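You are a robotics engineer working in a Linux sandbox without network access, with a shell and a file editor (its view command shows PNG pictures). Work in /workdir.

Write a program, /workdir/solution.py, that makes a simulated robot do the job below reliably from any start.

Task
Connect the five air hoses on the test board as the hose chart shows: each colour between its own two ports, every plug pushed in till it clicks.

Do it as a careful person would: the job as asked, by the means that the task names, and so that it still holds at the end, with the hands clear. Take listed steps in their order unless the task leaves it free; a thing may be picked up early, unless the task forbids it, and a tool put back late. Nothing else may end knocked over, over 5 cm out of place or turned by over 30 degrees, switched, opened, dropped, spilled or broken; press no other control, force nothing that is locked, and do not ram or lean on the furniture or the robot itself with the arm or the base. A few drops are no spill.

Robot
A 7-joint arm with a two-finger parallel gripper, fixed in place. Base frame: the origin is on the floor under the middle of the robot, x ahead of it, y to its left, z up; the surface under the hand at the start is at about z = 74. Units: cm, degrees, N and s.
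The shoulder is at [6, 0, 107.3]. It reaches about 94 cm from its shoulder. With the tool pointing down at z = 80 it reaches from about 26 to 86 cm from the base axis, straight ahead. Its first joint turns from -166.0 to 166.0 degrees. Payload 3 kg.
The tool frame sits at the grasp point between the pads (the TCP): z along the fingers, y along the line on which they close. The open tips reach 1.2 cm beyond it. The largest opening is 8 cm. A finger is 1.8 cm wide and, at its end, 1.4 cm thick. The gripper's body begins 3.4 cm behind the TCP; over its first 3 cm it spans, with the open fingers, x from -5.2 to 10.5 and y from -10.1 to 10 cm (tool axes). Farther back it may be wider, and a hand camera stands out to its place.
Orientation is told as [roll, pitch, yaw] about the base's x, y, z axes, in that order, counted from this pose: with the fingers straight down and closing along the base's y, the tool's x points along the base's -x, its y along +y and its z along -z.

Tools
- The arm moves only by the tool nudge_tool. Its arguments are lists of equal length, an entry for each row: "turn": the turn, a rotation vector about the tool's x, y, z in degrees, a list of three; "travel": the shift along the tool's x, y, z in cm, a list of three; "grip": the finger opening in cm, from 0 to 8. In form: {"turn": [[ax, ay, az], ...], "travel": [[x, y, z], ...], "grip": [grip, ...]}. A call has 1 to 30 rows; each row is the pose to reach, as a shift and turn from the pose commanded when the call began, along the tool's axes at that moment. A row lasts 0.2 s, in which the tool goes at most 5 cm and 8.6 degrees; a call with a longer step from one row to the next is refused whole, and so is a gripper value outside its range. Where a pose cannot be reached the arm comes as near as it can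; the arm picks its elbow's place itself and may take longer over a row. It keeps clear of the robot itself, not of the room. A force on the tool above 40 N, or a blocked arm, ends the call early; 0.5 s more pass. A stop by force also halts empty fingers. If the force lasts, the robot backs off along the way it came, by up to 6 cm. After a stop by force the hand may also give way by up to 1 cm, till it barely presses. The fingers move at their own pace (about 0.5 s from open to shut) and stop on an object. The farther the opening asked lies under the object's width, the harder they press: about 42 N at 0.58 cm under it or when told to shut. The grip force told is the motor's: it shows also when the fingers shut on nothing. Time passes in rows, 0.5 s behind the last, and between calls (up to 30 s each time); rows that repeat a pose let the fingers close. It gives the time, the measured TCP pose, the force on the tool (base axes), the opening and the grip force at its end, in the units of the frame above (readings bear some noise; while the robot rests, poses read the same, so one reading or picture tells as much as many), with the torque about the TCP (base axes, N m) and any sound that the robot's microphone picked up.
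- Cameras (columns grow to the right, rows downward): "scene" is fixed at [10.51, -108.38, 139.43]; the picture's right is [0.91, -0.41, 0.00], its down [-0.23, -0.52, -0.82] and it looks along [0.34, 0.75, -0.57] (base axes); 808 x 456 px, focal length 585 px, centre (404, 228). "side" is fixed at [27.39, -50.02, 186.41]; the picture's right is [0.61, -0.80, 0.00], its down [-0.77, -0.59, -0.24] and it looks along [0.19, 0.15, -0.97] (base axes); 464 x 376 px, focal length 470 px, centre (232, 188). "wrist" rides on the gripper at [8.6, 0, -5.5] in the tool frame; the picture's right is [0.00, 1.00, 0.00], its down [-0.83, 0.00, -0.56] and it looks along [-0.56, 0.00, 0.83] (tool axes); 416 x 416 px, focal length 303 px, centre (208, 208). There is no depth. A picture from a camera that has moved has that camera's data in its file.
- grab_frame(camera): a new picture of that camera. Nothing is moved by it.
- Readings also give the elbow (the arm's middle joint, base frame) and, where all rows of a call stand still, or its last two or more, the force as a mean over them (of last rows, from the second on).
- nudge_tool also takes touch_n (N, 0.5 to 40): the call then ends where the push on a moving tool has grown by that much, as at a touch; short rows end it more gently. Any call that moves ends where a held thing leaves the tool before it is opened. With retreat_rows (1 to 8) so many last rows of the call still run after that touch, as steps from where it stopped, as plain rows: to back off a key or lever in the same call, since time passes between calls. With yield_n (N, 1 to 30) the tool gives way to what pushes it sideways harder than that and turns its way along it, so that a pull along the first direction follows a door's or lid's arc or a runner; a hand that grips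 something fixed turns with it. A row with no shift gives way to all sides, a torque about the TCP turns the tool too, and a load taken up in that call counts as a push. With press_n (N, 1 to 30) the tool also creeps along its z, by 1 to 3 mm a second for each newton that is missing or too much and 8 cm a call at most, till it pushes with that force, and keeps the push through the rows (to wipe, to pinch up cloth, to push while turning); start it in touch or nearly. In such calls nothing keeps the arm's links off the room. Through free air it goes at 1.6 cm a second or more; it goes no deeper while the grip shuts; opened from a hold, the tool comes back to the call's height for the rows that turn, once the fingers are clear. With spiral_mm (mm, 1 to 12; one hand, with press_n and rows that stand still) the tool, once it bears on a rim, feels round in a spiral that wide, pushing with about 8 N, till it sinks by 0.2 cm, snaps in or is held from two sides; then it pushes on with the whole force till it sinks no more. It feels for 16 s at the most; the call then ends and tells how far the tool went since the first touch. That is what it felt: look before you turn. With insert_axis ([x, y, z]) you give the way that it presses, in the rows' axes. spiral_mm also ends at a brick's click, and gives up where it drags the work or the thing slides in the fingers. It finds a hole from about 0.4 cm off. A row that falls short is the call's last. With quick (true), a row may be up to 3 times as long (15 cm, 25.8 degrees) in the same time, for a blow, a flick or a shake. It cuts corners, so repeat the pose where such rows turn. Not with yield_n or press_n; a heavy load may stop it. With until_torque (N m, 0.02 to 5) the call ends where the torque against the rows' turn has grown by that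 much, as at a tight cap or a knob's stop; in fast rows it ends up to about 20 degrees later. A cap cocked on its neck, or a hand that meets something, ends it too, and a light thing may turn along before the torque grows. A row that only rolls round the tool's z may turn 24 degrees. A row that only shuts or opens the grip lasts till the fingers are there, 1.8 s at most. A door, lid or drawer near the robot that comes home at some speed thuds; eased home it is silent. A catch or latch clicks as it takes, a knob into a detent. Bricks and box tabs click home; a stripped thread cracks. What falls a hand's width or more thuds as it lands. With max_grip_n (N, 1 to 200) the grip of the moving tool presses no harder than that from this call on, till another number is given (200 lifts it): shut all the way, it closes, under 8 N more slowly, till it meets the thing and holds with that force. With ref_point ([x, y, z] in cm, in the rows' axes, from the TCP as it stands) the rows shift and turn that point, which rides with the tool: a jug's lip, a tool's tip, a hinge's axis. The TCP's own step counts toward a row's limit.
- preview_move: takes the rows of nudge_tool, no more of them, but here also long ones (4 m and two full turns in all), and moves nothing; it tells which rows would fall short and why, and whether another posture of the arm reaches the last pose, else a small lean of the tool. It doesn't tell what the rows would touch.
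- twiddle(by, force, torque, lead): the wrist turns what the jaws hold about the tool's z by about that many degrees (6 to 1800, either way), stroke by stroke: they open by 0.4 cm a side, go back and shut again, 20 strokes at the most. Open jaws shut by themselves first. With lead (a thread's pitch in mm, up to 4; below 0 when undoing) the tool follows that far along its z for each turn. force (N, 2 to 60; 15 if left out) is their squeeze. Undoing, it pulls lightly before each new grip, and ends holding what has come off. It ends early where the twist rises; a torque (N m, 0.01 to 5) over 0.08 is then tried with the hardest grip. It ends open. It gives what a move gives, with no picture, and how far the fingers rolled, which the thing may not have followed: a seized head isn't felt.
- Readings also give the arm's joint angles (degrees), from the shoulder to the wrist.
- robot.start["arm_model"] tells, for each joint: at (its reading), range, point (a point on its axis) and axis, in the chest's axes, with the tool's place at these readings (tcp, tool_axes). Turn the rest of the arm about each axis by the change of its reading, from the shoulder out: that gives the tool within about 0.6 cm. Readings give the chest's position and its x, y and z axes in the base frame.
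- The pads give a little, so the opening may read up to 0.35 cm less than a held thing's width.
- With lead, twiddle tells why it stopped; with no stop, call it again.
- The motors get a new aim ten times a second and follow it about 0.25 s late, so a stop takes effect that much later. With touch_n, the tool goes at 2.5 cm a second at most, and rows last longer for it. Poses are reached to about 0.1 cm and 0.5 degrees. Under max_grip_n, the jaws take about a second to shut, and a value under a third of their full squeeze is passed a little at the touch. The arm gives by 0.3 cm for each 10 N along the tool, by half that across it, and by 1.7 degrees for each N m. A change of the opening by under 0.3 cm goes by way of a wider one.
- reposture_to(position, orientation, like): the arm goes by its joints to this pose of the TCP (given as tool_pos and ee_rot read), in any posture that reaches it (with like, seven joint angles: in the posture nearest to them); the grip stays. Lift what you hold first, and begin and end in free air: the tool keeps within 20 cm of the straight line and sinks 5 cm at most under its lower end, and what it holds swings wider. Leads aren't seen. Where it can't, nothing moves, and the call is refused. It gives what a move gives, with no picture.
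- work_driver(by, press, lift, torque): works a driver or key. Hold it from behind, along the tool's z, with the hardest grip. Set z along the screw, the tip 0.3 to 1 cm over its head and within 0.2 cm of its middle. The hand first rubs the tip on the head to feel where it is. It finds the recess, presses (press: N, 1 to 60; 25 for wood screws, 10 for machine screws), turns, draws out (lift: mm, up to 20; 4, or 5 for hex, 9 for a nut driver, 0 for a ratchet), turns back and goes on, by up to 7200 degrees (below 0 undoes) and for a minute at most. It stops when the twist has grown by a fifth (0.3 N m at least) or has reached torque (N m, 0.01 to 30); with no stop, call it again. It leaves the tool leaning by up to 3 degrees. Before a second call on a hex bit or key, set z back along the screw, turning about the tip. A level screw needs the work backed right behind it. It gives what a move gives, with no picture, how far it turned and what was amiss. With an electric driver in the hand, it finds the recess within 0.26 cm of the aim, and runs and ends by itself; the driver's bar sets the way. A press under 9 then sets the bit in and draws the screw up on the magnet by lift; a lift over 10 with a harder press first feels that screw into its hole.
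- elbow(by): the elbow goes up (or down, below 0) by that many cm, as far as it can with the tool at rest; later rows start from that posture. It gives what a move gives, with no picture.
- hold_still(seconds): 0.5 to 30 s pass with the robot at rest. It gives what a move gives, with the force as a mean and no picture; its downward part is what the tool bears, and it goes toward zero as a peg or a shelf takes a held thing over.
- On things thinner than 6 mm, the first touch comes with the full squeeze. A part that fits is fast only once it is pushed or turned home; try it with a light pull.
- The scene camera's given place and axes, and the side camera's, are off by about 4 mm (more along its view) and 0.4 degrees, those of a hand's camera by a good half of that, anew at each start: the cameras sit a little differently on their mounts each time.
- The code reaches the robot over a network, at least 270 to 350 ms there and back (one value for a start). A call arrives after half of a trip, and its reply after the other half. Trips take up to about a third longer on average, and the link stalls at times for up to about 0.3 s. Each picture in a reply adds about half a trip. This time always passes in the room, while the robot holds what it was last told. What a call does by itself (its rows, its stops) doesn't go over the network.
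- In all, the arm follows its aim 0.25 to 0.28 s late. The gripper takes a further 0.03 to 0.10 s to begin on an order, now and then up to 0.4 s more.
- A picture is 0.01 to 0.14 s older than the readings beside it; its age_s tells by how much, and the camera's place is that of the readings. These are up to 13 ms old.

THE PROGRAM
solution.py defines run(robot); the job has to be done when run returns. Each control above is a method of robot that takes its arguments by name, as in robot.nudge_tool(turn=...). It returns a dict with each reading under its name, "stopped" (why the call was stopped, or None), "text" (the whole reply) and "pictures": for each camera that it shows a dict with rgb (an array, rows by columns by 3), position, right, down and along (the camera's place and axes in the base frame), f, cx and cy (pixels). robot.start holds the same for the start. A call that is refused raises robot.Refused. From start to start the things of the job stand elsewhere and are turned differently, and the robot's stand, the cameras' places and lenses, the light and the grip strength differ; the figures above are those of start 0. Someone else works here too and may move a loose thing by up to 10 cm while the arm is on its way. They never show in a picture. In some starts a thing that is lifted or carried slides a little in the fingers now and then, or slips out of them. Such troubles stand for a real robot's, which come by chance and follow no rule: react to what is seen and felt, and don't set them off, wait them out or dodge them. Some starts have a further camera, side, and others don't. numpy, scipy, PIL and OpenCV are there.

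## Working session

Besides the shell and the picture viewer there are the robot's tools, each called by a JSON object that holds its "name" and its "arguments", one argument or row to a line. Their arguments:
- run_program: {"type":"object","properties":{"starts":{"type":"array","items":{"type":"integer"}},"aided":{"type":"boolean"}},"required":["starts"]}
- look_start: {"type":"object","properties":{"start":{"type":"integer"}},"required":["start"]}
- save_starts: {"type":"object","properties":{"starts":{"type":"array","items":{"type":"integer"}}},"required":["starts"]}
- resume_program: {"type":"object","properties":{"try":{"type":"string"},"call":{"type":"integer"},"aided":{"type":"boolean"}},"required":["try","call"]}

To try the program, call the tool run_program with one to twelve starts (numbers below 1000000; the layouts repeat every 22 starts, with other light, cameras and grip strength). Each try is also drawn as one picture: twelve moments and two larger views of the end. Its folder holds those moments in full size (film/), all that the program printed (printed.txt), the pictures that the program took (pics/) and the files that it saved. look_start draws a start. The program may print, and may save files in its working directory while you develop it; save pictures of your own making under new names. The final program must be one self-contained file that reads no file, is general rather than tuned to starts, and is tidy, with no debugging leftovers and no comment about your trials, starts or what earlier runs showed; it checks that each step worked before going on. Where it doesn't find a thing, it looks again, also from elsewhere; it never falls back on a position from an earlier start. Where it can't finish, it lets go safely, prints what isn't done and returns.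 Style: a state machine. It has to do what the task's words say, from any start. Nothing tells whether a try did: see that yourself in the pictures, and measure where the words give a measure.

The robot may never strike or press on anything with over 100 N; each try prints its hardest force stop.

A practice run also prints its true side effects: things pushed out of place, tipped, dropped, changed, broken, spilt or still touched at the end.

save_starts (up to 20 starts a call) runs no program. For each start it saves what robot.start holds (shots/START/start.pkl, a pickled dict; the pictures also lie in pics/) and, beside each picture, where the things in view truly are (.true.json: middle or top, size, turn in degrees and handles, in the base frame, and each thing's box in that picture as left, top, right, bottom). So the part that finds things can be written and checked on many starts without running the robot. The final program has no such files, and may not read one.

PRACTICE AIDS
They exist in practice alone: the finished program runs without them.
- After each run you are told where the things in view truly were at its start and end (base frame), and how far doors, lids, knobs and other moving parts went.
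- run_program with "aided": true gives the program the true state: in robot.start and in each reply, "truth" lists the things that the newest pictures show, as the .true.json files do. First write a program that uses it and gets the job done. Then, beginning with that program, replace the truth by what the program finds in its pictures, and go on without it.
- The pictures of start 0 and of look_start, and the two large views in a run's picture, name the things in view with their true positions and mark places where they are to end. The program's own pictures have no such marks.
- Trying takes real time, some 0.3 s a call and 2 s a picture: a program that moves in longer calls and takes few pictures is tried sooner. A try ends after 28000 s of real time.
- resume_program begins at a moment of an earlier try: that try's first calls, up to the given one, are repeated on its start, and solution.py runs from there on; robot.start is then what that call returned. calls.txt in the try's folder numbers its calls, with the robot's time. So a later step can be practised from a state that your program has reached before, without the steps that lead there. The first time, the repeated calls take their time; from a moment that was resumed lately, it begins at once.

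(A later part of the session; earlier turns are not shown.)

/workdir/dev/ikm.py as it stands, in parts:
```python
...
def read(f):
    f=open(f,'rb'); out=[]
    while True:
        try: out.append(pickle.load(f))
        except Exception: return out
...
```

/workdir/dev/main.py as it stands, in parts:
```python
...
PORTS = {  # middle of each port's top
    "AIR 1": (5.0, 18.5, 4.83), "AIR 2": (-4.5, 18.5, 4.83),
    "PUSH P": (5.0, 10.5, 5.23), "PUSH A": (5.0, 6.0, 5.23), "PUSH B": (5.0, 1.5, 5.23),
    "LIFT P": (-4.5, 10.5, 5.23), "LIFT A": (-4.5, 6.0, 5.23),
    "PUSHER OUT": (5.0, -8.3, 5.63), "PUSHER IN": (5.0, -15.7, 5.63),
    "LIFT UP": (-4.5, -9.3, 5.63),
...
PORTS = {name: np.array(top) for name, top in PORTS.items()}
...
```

```bash
cd /workdir && cat dev/p6_plan.py dev/p7_job.py
```

```text
# ----------------------------------------------------------------- planning

TRAVEL_HEIGHT = 38.0
CARRY_HEIGHT = 46.0  # a hose hangs clear of the table from here
HOVER = TIP + 0.5  # a held plug's middle over its port, before the push
TRAIL_LENGTH = 26.5  # from a port to where the loose end of its hose comes to rest
WIDE, NARROW = 3.2, 2.3  # openings around a plug
ENOUGH_ROOM = 5.0  # degrees that each joint keeps from its ends


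def sweep(keys, grip):
    """The tool's way while a held plug goes through keys of x, y, z, yaw, pitch and roll."""
    keys = np.array(keys, float)
    path = [plug_pose(keys[0, :3], *keys[0, 3:]) @ grip]
    for start, end in zip(keys, keys[1:]):
        change = end - start
        count = int(max(np.linalg.norm(change[:3]) / 1.5, np.linalg.norm(change[3:]) / 4)) + 1
        for key in start + np.outer(np.arange(1, count + 1) / count, change):
            path.append(plug_pose(key[:3], *key[3:]) @ grip)
    return path


@dataclass
class Grasp:
    """A way to hold a plug."""
    plug: Plug
    roll: float
    grip: Pose
    opening: float
    cost: float = 0.0

    @property
    def key(self):
        return [*self.plug.place, self.plug.yaw, self.plug.pitch, self.roll]

    @property
    def frame(self):
        return plug_pose(self.plug.place, *self.key[3:])

    @property
    def pose(self):
        return self.frame @ self.grip

    @property
    def hover(self):
        """Where the hand takes its last look: straight back from the plug, or straight up."""
        back = self.frame.axes[:, 2] if self.plug.pitch < 45 else -self.pose.axes[:, 2]
        return self.pose.shifted(5.5 * back)


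class Planner:
    """Works out ways for the hand that touch nothing and that the arm can follow."""

    def __init__(self, arm, room):
        self.arm, self.room = arm, room
        self.loose = []  # the loose plugs as last seen

    def follow_up(self, path, joints):
        """For rows of starting postures: how good each is for a path, and where it ends."""
        kinematics, board = self.arm.kinematics, self.arm.board
        history, room = kinematics.track(joints, [board @ pose for pose in path])
        places = kinematics.chain(history.reshape(-1, 7))[2].reshape(len(path), -1, 7, 3)
        gap = self.room.arm_clearance(board.inverse().apply(places)).min(0)
        return np.minimum(room, ENOUGH_ROOM + 3 * gap), history[-1]

    def postures_for(self, path):
        """Postures at a path's start from which the arm can follow it, best first, with merits."""
        joints = self.arm.kinematics.postures(self.arm.board @ path[0])
        if not len(joints):
            return []
        room = self.follow_up(path, joints)[0]
        merit = (np.minimum(room, 22) - 0.06 * abs(joints[:, 2]) - 0.04 * abs(joints[:, 4])
                 - 0.015 * abs(joints - self.arm.joints).sum(1))
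        return [(merit[k], joints[k]) for k in np.argsort(-merit) if room[k] > ENOUGH_ROOM]

    def room_from_here(self, path):
        return self.follow_up(line(self.arm.aim, path[0]) + path, self.arm.joints[None])[0][0]

    def swing_is_free(self, joints):
        """Whether the hand stays over everything while the joints go to a posture."""
        kinematics, to_board = self.arm.kinematics, self.arm.board.inverse()
        places, axes, points, _ = kinematics.chain(np.linspace(self.arm.joints, joints, 25))
        path = [to_board @ Pose(*pose) for pose in zip(places, axes)]
        return (self.room.clearance(path, 8.0, self.room.travel_heights) > 0
                and self.room.arm_clearance(to_board.apply(points)).min() > 0)

    def grasps(self, plug):
        """The ways to grasp a plug in which the hand touches nothing else, best first."""
        plugs, hoses = self.room.clutter(plug, self.loose)
        heights = np.maximum(self.room.heights, plugs)
        holds = [(38, 0.75), (38, 0.96), (42, 0.96), (46, 0.96), (50, 0.96)]
        found = []
        for roll in (0, -12, 12, -25, 25, -45, 45):
            for rank, (slant, depth) in enumerate(holds):
                for opening in (WIDE, NARROW):
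                    grasp = Grasp(plug, roll, grip_pose(slant, depth), opening)
                    if self.room.clearance([grasp.pose], opening, heights) < 0.08:
                        continue
                    tips = np.vstack([grasp.pose.apply(finger_points(gap))
                                      for gap in (1.5, 2.5, opening + 0.3)])
                    pinched = (tips[:, 2] < self.room.at(hoses, tips)).any()
                    grasp.cost = (rank + abs(roll) / 5 + 3 * (opening == NARROW) + 20 * pinched
                                  + 4 * (slant > 42) + 4 * (slant > 46))
                    if self.room.clearance(line(grasp.pose, grasp.hover), opening, heights) > 0:
                        found.append(grasp)
        return sorted(found, key=lambda grasp: grasp.cost)

    def way_down(self, grasp):
        """From the height of travel by a view from the side to the hover over a plug.

        Returns the way to the side view and the way on from there.
        """
        hover = grasp.hover
        for side, rise in ((7, 3), (-7, 3), (7, 9), (-7, 9), (4, 5), (-4, 5), (0, 5)):
            aside = hover.shifted(side * hover.axes[:, 1] + rise * UP - 2 * heading(grasp.plug.yaw))
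            top = aside.shifted(UP * (TRAVEL_HEIGHT - aside.place[2]))
            legs = line(top, aside), line(aside, hover)
            if self.room.clearance(legs[0][::2] + legs[1], 8.0) > 1.0:
                yield legs

    def ways_up(self, grasp):
        """Ways to lift a free hose by a grasped plug until it hangs."""
        place, (yaw, pitch, roll) = grasp.plug.place, grasp.key[3:]
        toward_board = unit(np.append((np.array([8.0, 0.0]) - place[:2]), 0))
        back = -heading(yaw)
        for drift in (back, unit(back + toward_board), toward_board, 0 * back):
            keys = [grasp.key, [*(place + UP * 4), yaw, pitch, roll]]
            for far, height, dip in ((3, 13, 15), (10, 27, 40), (15, CARRY_HEIGHT, 55)):
                keys.append([*(place + far * drift)[:2], height, yaw, max(dip, pitch), roll])
            path = sweep(keys, grasp.grip)
            if self.room.clearance(path[3:], 1.3) > 0.5:
                yield path

    def fits_port(self, port, lean, grip):
        """Whether the hand has room to push a plug home and to let go of it."""
        top = PORTS[port]
        path = sweep([[*(top + UP * rise), lean, 90, 0] for rise in (HOVER, SEATED_HEIGHT)], grip)
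        heights = np.where(self.room.around(top, PORT_RADIUS + 0.2), 0, self.room.heights)
        shaken = [path[-1].shifted(0.3 * heading(angle)) for angle in range(0, 360, 90)]
        return self.room.clearance(path + shaken, NARROW + 0.3, heights) > 0

    def ways_across(self, step, grasp):
        """Ways to bring the loose end of a hose, whose other end is plugged in, over its port."""
        anchor, top = PORTS[step.partner], PORTS[step.port]
        place, (yaw, pitch, roll) = grasp.plug.place, grasp.key[3:]
        start, end = bearing(place - anchor), bearing(top - anchor)
        far, near = (np.linalg.norm((point - anchor)[:2]) for point in (place, top))
        inward = -heading(start) * np.clip(far - 22, 0, 4)
        for lean in step.leans + tuple(range(-20, -111, -15)) + (30, 45, 60, 75):
            if not self.fits_port(step.port, lean, grasp.grip):
                continue
            turn = wrap(lean - yaw)
            before = top + 4 * heading(lean) + UP * (HOVER + 5)
            arrive = bearing(before - anchor)
            for swing in (11, 8, 14):
                keys = [grasp.key, [*(place + inward + UP * 6), yaw, pitch + 3, roll]]
                for share, radius, height, dip in ((0.25, 18, 14, 45), (0.55, swing, 17, 65),
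                                                   (0.8, (swing + near) / 2, 16, 82)):
                    middle = anchor + min(radius, max(far, near)) * heading(
                        start + share * (arrive - start))
                    keys.append([*middle[:2], height, yaw + share * turn, max(dip, pitch),
                                 roll * (1 - share)])
                keys += [[*before, yaw + turn, 90, 0], [*(top + UP * (HOVER + 1.5)), yaw + turn, 90, 0],
                         [*(top + UP * HOVER), yaw + turn, 90, 0]]
                path = sweep(keys, grasp.grip)
                if self.room.clearance(path[4:-3], 1.3) > 0.3:
                    yield path
                    break

    def fetch(self, step, plug, tethered):
        """The best way to pick a plug up: its cost, the grasp, the posture and the way down."""
        best = None
        for grasp in self.grasps(plug)[:1] + self.grasps(plug)[3:4]:
            ways_on = self.ways_across(step, grasp) if tethered else self.ways_up(grasp)
            for rank, onward in zip(range(4), ways_on):
                for _, legs in zip(range(2), self.way_down(grasp)):
                    path = legs[0][::2] + legs[1] + line(grasp.hover, grasp.pose) + onward
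                    for merit, _ in self.postures_for(path)[:1]:
                        cost = grasp.cost + 2 * rank - merit
                        if best is None or cost < best[0]:
                            best = cost, grasp, legs, path
                if best is not None and best[0] < grasp.cost - 5:
                    return best
        return best

    def way_to_lay(self, step, grip):
        """From the carrying height down to a port, so that the hose's loose end comes to rest
        where it can be picked up."""
        top = PORTS[step.port]
        second = next(other for other in STEPS if other.port == step.partner)
        standing = self.room.standing
        options = []
        for rank, trail in enumerate(step.trails or (-100, 65)):
            rest = Plug(step.colour, np.append((top + TRAIL_LENGTH * heading(trail))[:2], 1.1),
                        trail, 21)
            plugs, hoses = self.room.clutter(rest, self.loose)
            crowd = sum((np.maximum(plugs, hoses / 4) + self.room.supply)[
                self.room.around(rest.place, radius)].max() for radius in (2, 3.5, 5))
            options.append((rank + 4 * crowd, trail, rest))
        fallback = None
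        for _, trail, rest in sorted(options, key=lambda option: option[0]):
            for lean in step.leans + (-20, -10, 0):
                roll = wrap(trail + 180 - lean)
                if abs(roll) > 95 or not self.fits_port(step.port, lean, grip):
                    continue
                keys = [[*(top + far * heading(trail))[:2], height, trail + 180, pitch, roll]
                        for far, height, pitch in ((19, CARRY_HEIGHT, 60), (19, 28, 60), (9, 17, 80),
                                                   (0, top[2] + HOVER + 3, 90),
                                                   (0, top[2] + HOVER, 90))]
                path = sweep(keys, grip)
                if self.room.clearance(path[:-3], 1.3) < 0.3 or not self.postures_for(path):
                    continue
                fallback = fallback or path
                self.room.set_standing(standing + [step.port])
                can_go_on = self.fetch(second, rest, True)
                self.room.set_standing(standing)
                if can_go_on:
                    return path
                break
        return fallback

    def way_out(self):
        """From between the ports back along the fingers, then up to the height of travel."""
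        here = self.arm.aim
        options = []
        for back, rise in ((12, 3), (8, 5), (6, 3), (4, 1), (0, 3)):
            clear = here.shifted(-back * here.axes[:, 2] + rise * UP)
            top = clear.shifted(UP * max(TRAVEL_HEIGHT - clear.place[2], 0))
            path = line(here, clear, top)
            if self.room.clearance(path[3:], NARROW + 0.3) > 0.3:
                options.append((min(self.room_from_here(path), ENOUGH_ROOM), -len(options), path))
        return max(options)[2] if options else line(here, here.shifted(UP * 25))


# -------------------------------------------------------- the state machine


def log(*words, **more):
    pass


class Job:
    """Each state is a method that acts, checks the result and returns the next state."""

    MAX_SETBACKS = 7  # for one port

    def __init__(self, robot):
        self.arm = Arm(robot)
        self.room = Room()
        self.planner = Planner(self.arm, self.room)
        self.white = np.full(3, 200.0)
        self.seated = []  # the ports that hold their plug
        self.setbacks = dict.fromkeys(PORTS, 0)
        self.step = self.grasp = self.legs = self.grip = self.port_pose = None

    def run(self):
        state = self.find_board
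        while state is not None:
            log("==", state.__name__, self.arm.reply["time"], self.step and self.step.port)
            try:
                state = state()
            except Setback as setback:
                print("%s: %s" % (self.step.port if self.step else "board", setback))
                log("SETBACK", setback)
                state = self.recover if self.step else None

    # ---- helpers

    @property
    def tethered(self):
        return self.step.partner in self.seated

    def sight(self):
        sighting = Sighting(self.arm.look(), self.white, self.arm.width)
        return sighting

    def rise(self, height=TRAVEL_HEIGHT):
        here = self.arm.aim
        if here.place[2] < height - 2:
            self.arm.follow([here.shifted(UP * (height - here.place[2]))])

    def travel(self, path):
        """Brings the raised hand to a path's start, in a posture that suits the whole path."""
        postures = self.planner.postures_for(path)
        free = [joints for _, joints in postures if self.planner.swing_is_free(joints)]
        for joints in free[:4]:
            if self.arm.reposture(path[0], joints):
                log("  posture", joints.round(), self.arm.joints, self.arm.reply["time"])
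                return
        middle = looking_down(5, 5, 58, self.view_yaw(5, 5))
        for _, joints in self.planner.postures_for([middle])[:4]:
            if self.planner.swing_is_free(joints) and self.arm.reposture(middle, joints):
                break
        for _, joints in self.planner.postures_for(path)[:8]:
            if self.planner.swing_is_free(joints) and self.arm.reposture(path[0], joints):
                log("  posture by the middle", joints.round(), self.arm.reply["time"])
                return
        raise Setback("found no way for the arm")

    def view_yaw(self, x, y, turn=-105):
        """A yaw for looking down at a place that keeps the wrist well bent."""
        shoulder = self.arm.board.inverse().apply(self.arm.kinematics.shoulder)
        return bearing(np.array([x, y]) - shoulder[:2]) + turn

    def look_from(self, poses):
        """Pictures from several poses in the free space over the table."""
        self.rise()
        top = poses[0].shifted(UP * max(TRAVEL_HEIGHT - poses[0].place[2], 0))
        path = line(self.arm.aim, *poses)
        if (self.planner.room_from_here(path) < 2 * ENOUGH_ROOM
                or self.room.clearance(path[::2], 8.0) < 3):
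            self.travel(line(top, *poses))
        views = []
        for pose in poses:
            self.arm.follow([pose], opening=8.0, rest=1)
            views.append(self.arm.look())
        return views

    def survey(self, spots):
        """Looks down on some spots, and brings the maps and the list of loose plugs up to date."""
        if np.linalg.norm(self.arm.aim.place[:2] - spots[-1]) < np.linalg.norm(
                self.arm.aim.place[:2] - spots[0]):
            spots = spots[::-1]
        views = self.look_from([looking_down(x, y, 47, self.view_yaw(x, y)) for x, y in spots])
        self.take_in(views)

    def take_in(self, views):
        sightings = [Sighting(view, self.white, 8.0) for view in views]
        self.room.take_in(sightings)
        for sighting in sightings:
            self.room.blank_out(sighting)
        self.room.note_hoses(sightings)
        self.note_plugs(sightings, [plug for colour in HOSE_COLOURS
                                    for plug in find_plugs(sightings, colour, self.may_be_loose)])

    def may_be_loose(self, place):
        return not self.room.at(self.room.covered & self.room.tall, place) and not (
            place[2] > 5 and any(np.linalg.norm(PORTS[port][:2] - place[:2]) < 1.5
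                                 for port in self.seated)) and place[2] < 9

    def note_plugs(self, sightings, plugs):
        unseen = [plug for plug in self.planner.loose if not any(
            sighting.at(sighting.open, plug.place + box_corners((-2, 2), (-2, 2), (0,))).min() > 0.5
            for sighting in sightings) and all(
                np.linalg.norm(plug.place - other.place) > 1.5 for other in plugs)]
        self.planner.loose = plugs + unseen
        log("  loose", ["%s %s %d %d %.2f" % (p.colour[0], p.place.round(1), p.yaw, p.pitch, p.match) for p in plugs], len(unseen))

    def held_grip(self):
        """Where the plug sits between the fingers now, or None if there is none."""
        if not 0.9 < self.arm.width < 1.7:
            return None
        sighting = self.sight()
        sighting.view = replace(sighting.view, camera=self.grip @ CAMERA_IN_TOOL @ self.arm.mount)
        sighting.open[:] = 1

        def doubts(plug):
            return np.array([plug.place[2] * 3, plug.pitch / 4, plug.yaw / 4])

        fits = [fit_plug(Plug(self.step.colour, np.array([along, 0, 0]), 0, 0), [sighting], doubts)
                for along in (0.0, -0.7, 0.7)]
        plug = max(fits, key=lambda fit: fit.match)
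        log("  held", plug.place.round(2), round(plug.yaw, 1), round(plug.pitch, 1), round(plug.swell, 2), round(plug.match, 2), self.arm.width, truth=("held", self.arm.pose @ self.grip.inverse(), self.step.colour))
        if plug.match < 0.6:
            return None
        return Pose(np.array([plug.place[0], 0, 0]), np.eye(3)).inverse() @ self.grip

    # ---- states

    def find_board(self):
        """Finds the board roughly in the fixed camera, then exactly with the hand's."""
        arm = self.arm
        arm.set_board(sight_board(View.of(arm.robot.start["pictures"]["scene"]))[0])
        self.room.tall = self.room.within(26, 64, -68, 68)
        self.room.set_standing([])
        views = self.look_from([
            looking_pose((-2, -2, 37), (0, 0, 5), self.view_yaw(0, 0, -165)),
            looking_pose((-1, 10, 23), (0, 8, 5), self.view_yaw(0, 8, -115)),
            looking_pose((6, -12, 23), (0, -6, 5), self.view_yaw(0, -8, -70)),
            looking_down(14, -24, 47, self.view_yaw(14, -24)),
            looking_down(18, 4, 47, self.view_yaw(18, 4)),
            looking_down(16, 34, 47, self.view_yaw(16, 34))])
        board, arm.mount, agreeing = calibrate(views)
        log("  calibration", agreeing, board.place.round(2), arm.mount.place.round(2))
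        if agreeing < 15:
            raise Setback("did not find the board's ports")
        arm.set_board(arm.board @ board)
        views = [replace(view, camera=board.inverse() @ view.camera @ arm.mount) for view in views]
        self.white = plate_white(views)
        self.take_in(views[3:])
        self.fresh = True
        return self.next_step

    def next_step(self):
        todo = [step for step in STEPS if step.port not in self.seated
                and self.setbacks[step.port] < self.MAX_SETBACKS]
        self.step = todo[0] if todo else None
        return self.find_plug if todo else self.finish

    def find_plug(self):
        """Looks for the plug to be taken next and plans how to get at it."""
        step = self.step
        if self.tethered:
            anchor = PORTS[step.partner]
            spot = self.trail[:2] if self.trail is not None else anchor[:2]
            spot = anchor[:2] + 0.85 * (spot - anchor[:2])
            self.survey([spot + [5, 0], spot - [5, 0]])
        elif not self.fresh:
            self.survey([(14, -24), (18, 4), (16, 34)])
        self.fresh = False
        plugs = [plug for plug in self.planner.loose if plug.colour == step.colour]
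        if self.tethered:
            def strain(plug):
                away = plug.place - anchor
                return abs(np.linalg.norm(away[:2]) - TRAIL_LENGTH) / 5 + abs(wrap(plug.yaw - bearing(away))) / 30
            plugs = sorted(plugs, key=strain)[:1]
        plans = [plan for plan in (self.planner.fetch(step, plug, self.tethered) for plug in plugs) if plan]
        log("  plans", [(round(p[0], 1), str(p[1].plug), p[1].cost) for p in plans], "of", len(plugs))
        if not plans:
            raise Setback("no %s plug within reach" % step.colour)
        _, self.grasp, self.legs, path = min(plans, key=lambda plan: plan[0] - 0.1 * plan[1].plug.place[1] * (step.port == "LIFT P"))
        self.travel(path)
        return self.inspect

    def inspect(self):
        """Measures the plug from close by, from two sides."""
        sightings = []
        for leg in self.legs:
            self.arm.go(leg, opening=6.0, rest=2)
            sightings.append(self.sight())
        rough = self.grasp.plug
        plugs = find_plugs(sightings, rough.colour, lambda place: np.linalg.norm((place - rough.place)[:2]) < 5)
        plugs = [plug for plug in plugs if abs(wrap(plug.yaw - rough.yaw)) < 40 and plug.match > 0.75]
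        if not plugs:
            raise Setback("the %s is no longer there" % rough)
        plug = min(plugs, key=lambda plug: np.linalg.norm(plug.place - rough.place))
        log("  close", plug.place.round(2), round(plug.yaw, 1), round(plug.pitch, 1), round(plug.match, 2), truth=("plug", plug_pose(plug.place, plug.yaw, plug.pitch), plug.colour))
        if plug.place[2] < resting_height(replace(plug, pitch=0)) + 0.15 and plug.pitch < 6:
            plug = replace(plug, pitch=0, place=np.append(plug.place[:2], resting_height(replace(plug, pitch=0))))
        self.room.note_hoses(sightings)
        self.planner.loose = [other for other in self.planner.loose if other is not rough]
        for grasp in self.planner.grasps(plug)[:6]:
            ways = self.planner.ways_across(self.step, grasp) if self.tethered else self.planner.ways_up(grasp)
            for way in ways:
                if self.planner.room_from_here(line(grasp.hover, grasp.pose) + way) > 3:
                    self.grasp, self.onward = grasp, way
                    log("  grasp", grasp.cost, grasp.roll, grasp.grip.place, grasp.opening)
                    return self.take
        raise Setback("cannot get at the %s" % plug)

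    def take(self):
        """Closes the fingers on the plug."""
        arm, grasp = self.arm, self.grasp
        near = grasp.pose.shifted((grasp.hover.place - grasp.pose.place) * 0.4)
        arm.go(line(arm.aim, grasp.hover, near), 2.0, opening=grasp.opening, rest=2)
        arm.follow([grasp.pose], 0.45, rest=1, touch_n=6)
        short = arm.pose.distance_to(grasp.pose)[0]
        log("  down", round(short, 2), arm.force.round(1))
        if short > 0.25:
            raise Setback("the fingers met something on their way to the plug")
        arm.set_opening(0.0)
        self.grip = grasp.grip
        if self.held_grip() is None:
            raise Setback("the fingers missed the plug")
        return self.carry

    def carry(self):
        """Brings the plug over its port."""
        arm = self.arm
        arm.go(self.onward, 2.5, rest=2)
        if not self.tethered:
            path = self.planner.way_to_lay(self.step, self.grip)
            if path is None:
                raise Setback("found no way to the port")
            self.travel(path)
            self.trail = PORTS[self.step.port] + TRAIL_LENGTH * unit(np.append(((path[0] @ self.grip.inverse()).place - PORTS[self.step.port])[:2], 0))
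            log("  trail", self.trail.round(1))
            arm.go(path, 2.2, rest=2)
        return self.push

    def push(self):
        """Pushes the plug in till it clicks."""
        arm, top = self.arm, PORTS[self.step.port]
        hover = arm.aim @ self.grip.inverse()
        grip = self.held_grip()
        if grip is None:
            raise Setback("lost the plug")
        lean = bearing(hover.axes[:, 2])
        for offset in (0.0, 0.5, -0.5):
            start = plug_pose(top + UP * HOVER + offset * heading(lean), lean, 90) @ grip
            arm.go([start], 1.0, rest=1)
            down = (-UP @ arm.aim.axes).tolist()
            arm.rows([arm.aim] * 3, press_n=16, spiral_mm=4, insert_axis=down)
            at = (arm.pose @ grip.inverse()).place - top
            clicked = arm.heard("snap")
            log("  pushed", at.round(2), clicked, arm.force.round(1), arm.reply["time"])
            if not clicked and at[2] < TIP - 0.25:
                arm.rows([arm.aim] * 8, press_n=21, insert_axis=down)
                at = (arm.pose @ grip.inverse()).place - top
                clicked = arm.heard("snap")
                log("  again", at.round(2), clicked, arm.force.round(1), arm.reply["time"])
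            if clicked or at[2] < SEATED_HEIGHT + 0.15:
                return self.let_go
            arm.go([arm.aim.shifted(UP * (HOVER - at[2]))], 1.0)
        raise Setback("the plug did not go in")

    def let_go(self):
        """Opens the fingers, draws back and looks at the plug."""
        arm, step = self.arm, self.step
        arm.set_opening(NARROW + 0.3)
        path = self.planner.way_out()
        arm.go(path[:5], 2.0, rest=1)
        arm.set_opening(5.0)
        sighting = self.sight()
        top = PORTS[step.port]
        plug = fit_plug(Plug(step.colour, top + UP * SEATED_HEIGHT, 0, 90), [sighting],
                        lambda plug: np.append(30 * (plug.place - top)[:2], plug.pitch - 90))
        log("  stands", (plug.place - top).round(2), round(plug.match, 2), truth=("plug", plug_pose(plug.place, 0, 90), plug.colour))
        self.seated.append(step.port)
        self.room.set_standing(self.seated)
        arm.follow(path[4:])
        log("  out", scene=True)
        return self.next_step

    def recover(self):
        """Lets go and clears the table, to try the step afresh."""
        self.setbacks[self.step.port] += 4
        self.arm.set_opening(WIDE)
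        self.arm.follow(self.planner.way_out(), 2.5)
        return self.next_step

    def finish(self):
        self.rise()
        missing = [step.port for step in STEPS if step.port not in self.seated]
        print("Not done: " + ", ".join(missing) if missing else "All five hoses are connected.")
        return None


def run(robot):
    Job(robot).run()
```

```bash
cd /workdir && cat dev/wrap.py dev/rec.py dev/t3.py dev/t7.py dev/t6.py dev/mont.py dev/show.py solution.py; ls runs
```

```text
"""dev wrapper: records calls, writes log.txt, compares with the truth when aided"""
import sys,time,traceback,numpy as np
import main,rec
def go(robot,setup=None,scene=True):
    R=rec.Rec(robot); f=open('log.txt','w')
    rec.print=lambda *a:(print(*a,file=f),f.flush())
    job=main.Job(R)
    def log(*w,truth=None,scene=False):
        w=list(w)
        if truth and 'truth' in getattr(R,'last',{}):
            kind,pose,col=truth; B=job.arm.board.inverse()
            T=[B.apply(t['centre']) for t in R.last['truth'] if t['name']==col+' hose plug']
            if T:
                c=min(T,key=lambda c:np.linalg.norm(c-pose.place)); w+=['| truth in its frame',(pose.inverse().apply(c)-[.1,0,0]).round(2)]
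        if scene and SC: job.arm.look('scene')
        print('[%d]'%R.n,*w,file=f); f.flush()
    SC=scene; main.log=log
    if setup: setup(job)
    try: job.run()
    except Exception: traceback.print_exc(file=f); f.flush(); print(traceback.format_exc()[-600:])
import pickle,time
class Rec:
    """records every call for offline replay"""
    def __init__(s,robot):
        s._r=robot; s.start=robot.start; s.Refused=robot.Refused; s._f=open('rec.pkl','wb'); pickle.dump(('start',{},robot.start),s._f); s._f.flush(); s.n=0
    def __getattr__(s,name):
        def call(**kw):
            s.n+=1
            try: o=getattr(s._r,name)(**kw)
            except s.Refused as e:
                print('  REFUSED',name,str(e)[:300]); pickle.dump((name,kw,{'refused':str(e)}),s._f); s._f.flush(); raise
            pickle.dump((name,kw,o),s._f); s._f.flush(); s.last=o
            ex=[l[:160] for l in o['text'].split('\n') if l.split(':')[0] not in STD]
            if ex and name!='grab_frame': print('  [%d %s t=%s]'%(s.n,name,o.get('time')),ex)
            return o
        return call
STD={'time','tool_pos','ee_rot','ft_force','moment','gripper_width','grip_force','joint angles','elbow','chest position','chest axes',"joints allow a turn about the tool's z of",'mean force','truth'}
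def read(run):
    import glob
    f=open(glob.glob('/workdir/runs/%03d_*'%run)[0]+'/rec.pkl','rb'); out=[]
    while True:
        try: out.append(pickle.load(f))
        except Exception: return out
import rec,glob,time,pickle
from main import *
from ikm import read
def loadrun(f,n=6):
    L=read(f); S=L[0][2]
    board,score=sight_board(View.of(S['pictures']['scene']))
    R=[o for nme,kw,o in L if nme=='grab_frame' and 'wrist' in o['pictures']]
    V=[View.of(o['pictures']['wrist']) for o in R]
    t=time.time()
    b,m,cnt=calibrate([replace(v,camera=board.inverse()@v.camera) for v in V[:n]]); board=board@b
    V=[replace(v,camera=board.inverse()@v.camera@m) for v in V]
    return L,R,V,board,m,(round(float(score),2),cnt,b.place.round(2),round(bearing(b.axes[:,0]),2),m.place.round(3),Rotation.from_matrix(m.axes).as_rotvec(degrees=True).round(2),round(time.time()-t,1))
if __name__=='__main__':
  for f in sorted(glob.glob('/workdir/runs/013*/rec.pkl')):
    L,R,V,board,m,info=loadrun(f); w=plate_white(V); print(f[14:26],board.place.round(2),round(bearing(board.axes[:,0]),2),info,w)
    cols={}
    for o,v in zip(R,V):
        for t in o['truth']:
            if 'plug' in t['name']:
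                p=board.inverse().apply(t['centre']); px=v.project(p)
                if 10<px[0]<400 and 10<px[1]<280:
                    c=v.rgb[int(px[1]+.5)-1:int(px[1]+.5)+2,int(px[0]+.5)-1:int(px[0]+.5)+2].reshape(-1,3).mean(0); cols.setdefault(t['name'][:3],[]).append(c/w)
        c=v.sample(v.rgb,level_grid(np.arange(11,26.),np.arange(-40,40.),0)).reshape(-1,3); c=c[c.min(1)>0]
        if len(c)>200: cols.setdefault('tab',[]).append(np.median(c,0)/w)
    print('   ',{k:np.median(v,0).round(2).tolist() for k,v in sorted(cols.items())})
from t3 import *
import main
class Fake:
    def __init__(s,start): s.start=start
main.log=lambda *a,**k:None
for f in sorted(glob.glob('/workdir/runs/013*/rec.pkl')):
    L,R,V,board,m,info=loadrun(f); J=Job(Fake(L[0][2])); J.arm.set_board(board); J.white=plate_white(V); J.take_in(V[3:]); print(f[14:26],board.inverse().apply(J.arm.kinematics.shoulder).round())
    for p in J.planner.loose:
        t=time.time(); p.place[2]=.65; p.pitch=0
        pl=J.planner.fetch(STEPS[0],p,False); print('   ',p,round(p.yaw),len(J.planner.grasps(p)),pl and (round(pl[0],1),pl[1].cost),round(time.time()-t,1))
    for st in STEPS:
        if st.trails:
            t=time.time(); path=J.planner.way_to_lay(st,grip_pose(42,.96)); 
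            print('  lay',st.port,path and (round(bearing((path[0]@grip_pose(42,.96).inverse()).place-PORTS[st.port])),round(bearing(path[-1].axes[:,0]))),round(time.time()-t,1),end=';')
        J.room.set_standing(J.room.standing+[st.port])
    print()
from t3 import *
from mont import mont
ims=[]
for f in sorted(glob.glob('/workdir/runs/013*/rec.pkl')):
    L,R,V,board,m,info=loadrun(f); w=plate_white(V); S=[Sighting(v,w,8) for v in V]
    T={tuple(t['centre']):t for o in R for t in o['truth'] if 'plug' in t['name']}
    t0=time.time(); room=Room(); room.take_in(S); [room.blank_out(x) for x in S]; room.note_hoses(S[3:]); print(f[14:26],time.time()-t0,len(room.HAND))
    im=np.dstack([room.bare*80,np.minimum(room.heights*30+255*sum(room.hoses.values()),255),room.tall*255]).astype('u1')
    for c in ('blue','green','red','yellow'):
        for p in find_plugs(S[3:],c):
            t=min(T.values(),key=lambda t:np.linalg.norm(board.inverse().apply(t['centre'])-p.place))
            e=p.place+.1*p.axis-board.inverse().apply(t['centre'])
            dy=round(wrap(2*(p.yaw+bearing(board.axes[:,0])-t['yaw']-90))/2)
            if abs(e).max()>.3 or abs(dy)>5 or p.match<.9: print('  ',c,p.place.round(1),'err',e.round(2),round(p.yaw),dy,round(p.pitch),round(p.match,2))
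            px=lambda q:(int((q[0]+32)*4),int((q[1]+68)*4))
            cv2.circle(im,px(p.place),4,(255,255,255),-1); cv2.line(im,px(p.place),px(p.place-8*p.axis),(255,255,255))
    for o in R:
        for t in o['truth']:
            if 'chart' in t['name']:
                C=board.inverse().apply(t['centre']+np.array([[-21,-9.65,0],[21,-9.65,0],[21,9.65,0],[-21,9.65,0]])@spin(2,t['yaw']).T); cv2.polylines(im,[np.array([px(q) for q in C])],True,(255,0,0))
    ims.append(im[::-1])
mont(ims,'../v/a.png',6,.8)
import sys,cv2,numpy as np,glob,os
def mont(files,out,cols=4,scale=1.0,labels=None):
    ims=[]
    for i,f in enumerate(files):
        im=cv2.imread(f) if isinstance(f,str) else f.copy()
        im=cv2.resize(im,None,fx=scale,fy=scale,interpolation=cv2.INTER_CUBIC if scale>1 else cv2.INTER_AREA)
        l=labels[i] if labels else (os.path.basename(f)[:-4] if isinstance(f,str) else str(i))
        cv2.putText(im,l,(3,14),0,0.5,(255,255,255),3); cv2.putText(im,l,(3,14),0,0.5,(0,0,200),1); ims.append(im)
    h=max(i.shape[0] for i in ims); w=max(i.shape[1] for i in ims)
    rows=(len(ims)+cols-1)//cols; M=np.zeros((rows*h,cols*w,3),np.uint8)
    for k,i in enumerate(ims): M[k//cols*h:k//cols*h+i.shape[0],k%cols*w:k%cols*w+i.shape[1]]=i
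    cv2.imwrite(out,M)
if __name__=='__main__':
    mont(sys.argv[3:],'/workdir/v/a.png',int(sys.argv[1]),float(sys.argv[2]))
import sys,glob,cv2,os
from mont import mont
# show.py run cam x0 y0 x1 y1 scale cols [first last]
r=glob.glob('/workdir/runs/%03d_*'%int(sys.argv[1]))[0]; x0,y0,x1,y1=map(int,sys.argv[3:7])
F=sorted(glob.glob(r+'/pics/*_%s.png'%sys.argv[2]))
if len(sys.argv)>9: F=[f for f in F if int(sys.argv[9])<=int(os.path.basename(f).split('_')[0])<=int(sys.argv[10])]
mont([cv2.imread(f)[y0:y1,x0:x1] for f in F],'/workdir/v/%s.png'%sys.argv[2],int(sys.argv[8]),float(sys.argv[7]),[os.path.basename(f)[:-4] for f in F])
import sys; sys.path.insert(0,'/workdir/dev')
import wrap,main
def run(robot):
    wrap.go(robot)
003_start0
004_start0
005_start0
006_start0
007_start0
008_start0
009_start0
010_start0
011_start0
012_start0
013_start10
013_start11
013_start16
013_start19
013_start2
013_start3
```

View /workdir/start0/pics/000_scene.png

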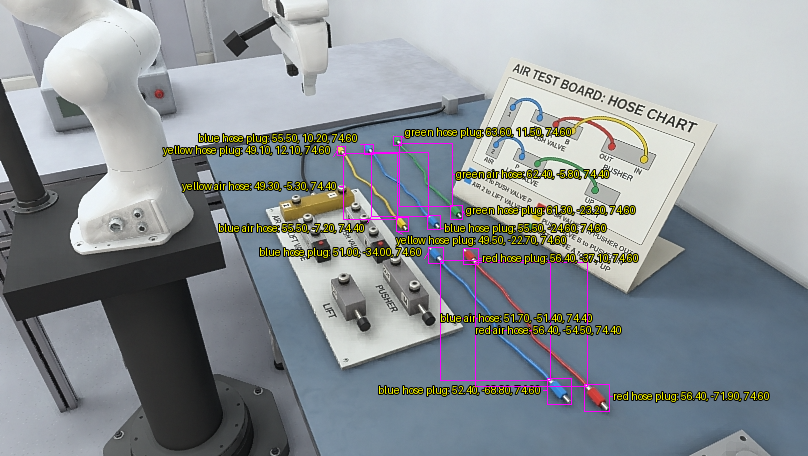

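```bash
cd /workdir/dev && python - <<'E'
s=open('p7_job.py').read()
s=s.replace("        self.step = self.grasp = self.legs = self.grip = self.port_pose = None\n","        self.step = self.grasp = self.legs = self.grip = self.port_pose = None\n        self.trails, self.fresh = {}, False\n")
s=s.replace("spot = self.trail[:2] if self.trail is not None else anchor[:2]","spot = self.trails.get(step.partner, anchor)[:2]")
s=s.replace("self.trail = PORTS","self.trails[self.step.port] = PORTS").replace("self.trail.round(1)","self.trails[self.step.port].round(1)")
open('p7_job.py','w').write(s)
E
cat build.sh; sh build.sh; python -c "import main"
```

```text
cd /workdir/dev && cat p[1-9]_*.py > main.py
```

{"name": "run_program", "arguments": {
  "starts": [0,2,11],
  "aided": true
}}

```text
start 0: the program ran to its end; ended at 608 s after 258 calls; force stops 0; side effects: none; picture: runs/014_start0/film.png
truly, at the start (base frame, cm): blue air hose middle [51.7, -51.4, 74.4]; blue hose plug middle [51.0, -34.0, 74.6], turned 2.0 degrees; blue hose plug middle [52.4, -68.8, 74.6], turned 2.0 degrees; blue air hose middle [55.5, -7.2, 74.4]; blue hose plug middle [55.5, 10.2, 74.6], turned 0.0 degrees; blue hose plug middle [55.5, -24.6, 74.6], turned 0.0 degrees; red air hose middle [56.4, -54.5, 74.4]; red hose plug middle [56.4, -37.1, 74.6], turned 0.0 degrees; red hose plug middle [56.4, -71.9, 74.6], turned 0.0 degrees; yellow air hose middle [49.3, -5.3, 74.4]; yellow hose plug middle [49.1, 12.1, 74.6], turned 1.0 degrees; yellow hose plug middle [49.5, -22.7, 74.6], turned 1.0 degrees; green air hose middle [62.4, -5.8, 74.4]; green hose plug middle [63.6, 11.5, 74.6], turned -4.0 degrees; green hose plug middle [61.3, -23.2, 74.6], turned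 -4.0 degrees
truly, at the end (base frame, cm): blue air hose middle [51.7, -51.4, 74.4]; blue hose plug middle [51.0, -34.0, 74.6], turned 2.0 degrees; blue hose plug middle [52.4, -68.8, 74.6], turned 2.0 degrees; blue air hose middle [38.0, 0.3, 76.0]; blue hose plug middle [43.2, 14.9, 74.8], turned -60.0 degrees; blue hose plug middle [44.2, -12.3, 78.1], turned -85.0 degrees; red air hose middle [41.4, -11.7, 80.7]; red hose plug middle [41.5, -23.4, 80.4], turned 159.0 degrees; red hose plug middle [47.2, 2.8, 74.9], turned 131.0 degrees; yellow air hose middle [38.8, -57.4, 81.7]; yellow hose plug middle [41.5, -45.3, 80.8], turned -83.0 degrees; yellow hose plug middle [36.8, -73.0, 75.0], turned -33.0 degrees; green air hose middle [34.9, -33.7, 85.5]; green hose plug middle [32.0, -38.8, 80.8], turned -79.0 degrees; green hose plug middle [32.0, -23.5, 80.4], turned 33.0 degrees
AIR 2: no blue plug within reach
AIR 2: no blue plug within reach
PUSH P: the arm stopped short: stopped in row 20: the held thing left the tool; the commanded pose is now the measured one
PUSH P: the arm stopped short: stopped in row 21: the held thing left the tool; the commanded pose is now the measured one
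AIR 1: cannot get at the blue plug at [ 15.9 -39.1   0.6]
PUSHER OUT: no red plug within reach
PUSHER OUT: no red plug within reach
PUSH B: found no way for the arm
PUSH B: found no way for the arm
Not done: AIR 2, PUSH P, PUSHER OUT, PUSH B

start 2: the program ran to its end; ended at 539 s after 233 calls; force stops 0; side effects: none; picture: runs/014_start2/film.png
truly, at the start (base frame, cm): blue air hose middle [47.1, -42.4, 74.4]; blue hose plug middle [50.8, -25.4, 74.6], turned -12.0 degrees; blue hose plug middle [43.4, -59.4, 74.6], turned -12.0 degrees; blue air hose middle [56.9, 3.2, 74.6]; blue hose plug middle [54.1, 19.9, 74.6], turned 0.0 degrees; blue hose plug middle [65.6, -11.5, 74.7], turned 42.0 degrees; red air hose middle [56.7, -43.3, 74.4]; red hose plug middle [58.1, -26.0, 74.6], turned -4.0 degrees; red hose plug middle [55.4, -60.7, 74.6], turned -4.0 degrees; yellow air hose middle [52.3, -2.5, 74.4]; yellow hose plug middle [49.1, 14.6, 74.6], turned 10.0 degrees; yellow hose plug middle [55.0, -19.7, 74.6], turned 7.0 degrees; green air hose middle [58.9, 7.0, 74.3]; green hose plug middle [58.5, 24.4, 74.6], turned 0.0 degrees; green hose plug middle [58.8, -10.4, 74.7], turned -4.0 degrees
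truly, at the end (base frame, cm): blue air hose middle [41.3, 2.8, 80.8]; blue hose plug middle [46.6, 17.6, 74.9], turned -42.0 degrees; blue hose plug middle [41.5, -8.9, 80.4], turned -26.0 degrees; blue air hose middle [32.9, 3.2, 81.6]; blue hose plug middle [32.0, -8.9, 80.4], turned 145.0 degrees; blue hose plug middle [39.3, 17.0, 75.0], turned 113.0 degrees; red air hose middle [40.7, -2.1, 82.6]; red hose plug middle [45.3, 11.8, 75.1], turned -52.0 degrees; red hose plug middle [41.5, -13.5, 80.4], turned -26.0 degrees; yellow air hose middle [52.3, -2.5, 74.4]; yellow hose plug middle [49.2, 14.6, 74.6], turned 10.0 degrees; yellow hose plug middle [55.0, -19.7, 74.6], turned 7.0 degrees; green air hose middle [33.5, -21.9, 88.9]; green hose plug middle [32.0, -28.8, 80.8], turned -79.0 degrees; green hose plug middle [32.0, -13.5, 80.4], turned 31.0 degrees; hose chart middle [77.1, -13.3, 87.3], turned -104.0 degrees
AIR 2: no blue plug within reach
AIR 2: no blue plug within reach
AIR 1: no blue plug within reach
AIR 1: no blue plug within reach
PUSHER IN: cannot get at the yellow plug at [18.5 -0.   0.9]
PUSHER IN: cannot get at the yellow plug at [18.5 -0.1  0.9]
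PUSHER OUT: no red plug within reach
PUSHER OUT: no red plug within reach
PUSH B: cannot get at the yellow plug at [18.5 -0.   0.9]
PUSH B: cannot get at the yellow plug at [18.5 -0.   0.7]
Not done: AIR 2, AIR 1, PUSHER IN, PUSHER OUT, PUSH B

start 11: the program ran to its end; ended at 564 s after 243 calls; force stops 0; side effects: none; picture: runs/014_start11/film.png
truly, at the start (base frame, cm): blue air hose middle [51.6, -49.9, 74.4]; blue hose plug middle [51.5, -32.5, 74.6], turned 0.0 degrees; blue hose plug middle [51.7, -67.3, 74.6], turned 0.0 degrees; blue air hose middle [64.7, -12.6, 74.4]; blue hose plug middle [66.4, 4.7, 74.6], turned -6.0 degrees; blue hose plug middle [62.9, -29.9, 74.6], turned -6.0 degrees; red air hose middle [57.8, -50.9, 74.4]; red hose plug middle [58.9, -33.6, 74.6], turned -4.0 degrees; red hose plug middle [56.8, -68.3, 74.6], turned -4.0 degrees; yellow air hose middle [52.1, -7.9, 74.4]; yellow hose plug middle [50.1, 9.4, 74.6], turned 7.0 degrees; yellow hose plug middle [54.2, -25.1, 74.6], turned 7.0 degrees; green air hose middle [60.6, 0.4, 74.4]; green hose plug middle [59.9, 17.8, 74.6], turned 2.0 degrees; green hose plug middle [61.3, -17.0, 74.6], turned 2.0 degrees
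truly, at the end (base frame, cm): blue air hose middle [33.0, -3.1, 81.6]; blue hose plug middle [42.1, 8.4, 75.0], turned -64.0 degrees; blue hose plug middle [32.0, -14.0, 80.4], turned -36.0 degrees; blue air hose middle [64.7, -12.6, 74.4]; blue hose plug middle [66.4, 4.7, 74.6], turned -6.0 degrees; blue hose plug middle [62.9, -29.9, 74.6], turned -6.0 degrees; red air hose middle [42.4, -22.9, 84.4]; red hose plug middle [41.5, -18.5, 80.4], turned 154.0 degrees; red hose plug middle [41.5, -32.8, 80.9], turned 88.0 degrees; yellow air hose middle [37.9, -51.6, 82.0]; yellow hose plug middle [34.6, -66.7, 75.0], turned 141.0 degrees; yellow hose plug middle [41.5, -40.2, 80.8], turned 94.0 degrees; green air hose middle [33.5, -26.9, 88.9]; green hose plug middle [32.0, -33.8, 80.8], turned -80.0 degrees; green hose plug middle [32.0, -18.5, 80.4], turned 28.0 degrees
LIFT P: the fingers met something on their way to the plug
AIR 2: no blue plug within reach
AIR 2: no blue plug within reach
PUSH P: the arm stopped short: out of reach
PUSH P: the arm stopped short: out of reach
AIR 1: the arm stopped short: out of reach
AIR 1: the arm stopped short: out of reach
PUSH B: found no way for the arm
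PUSH B: found no way for the arm
Not done: AIR 2, PUSH P, AIR 1, PUSH B
```

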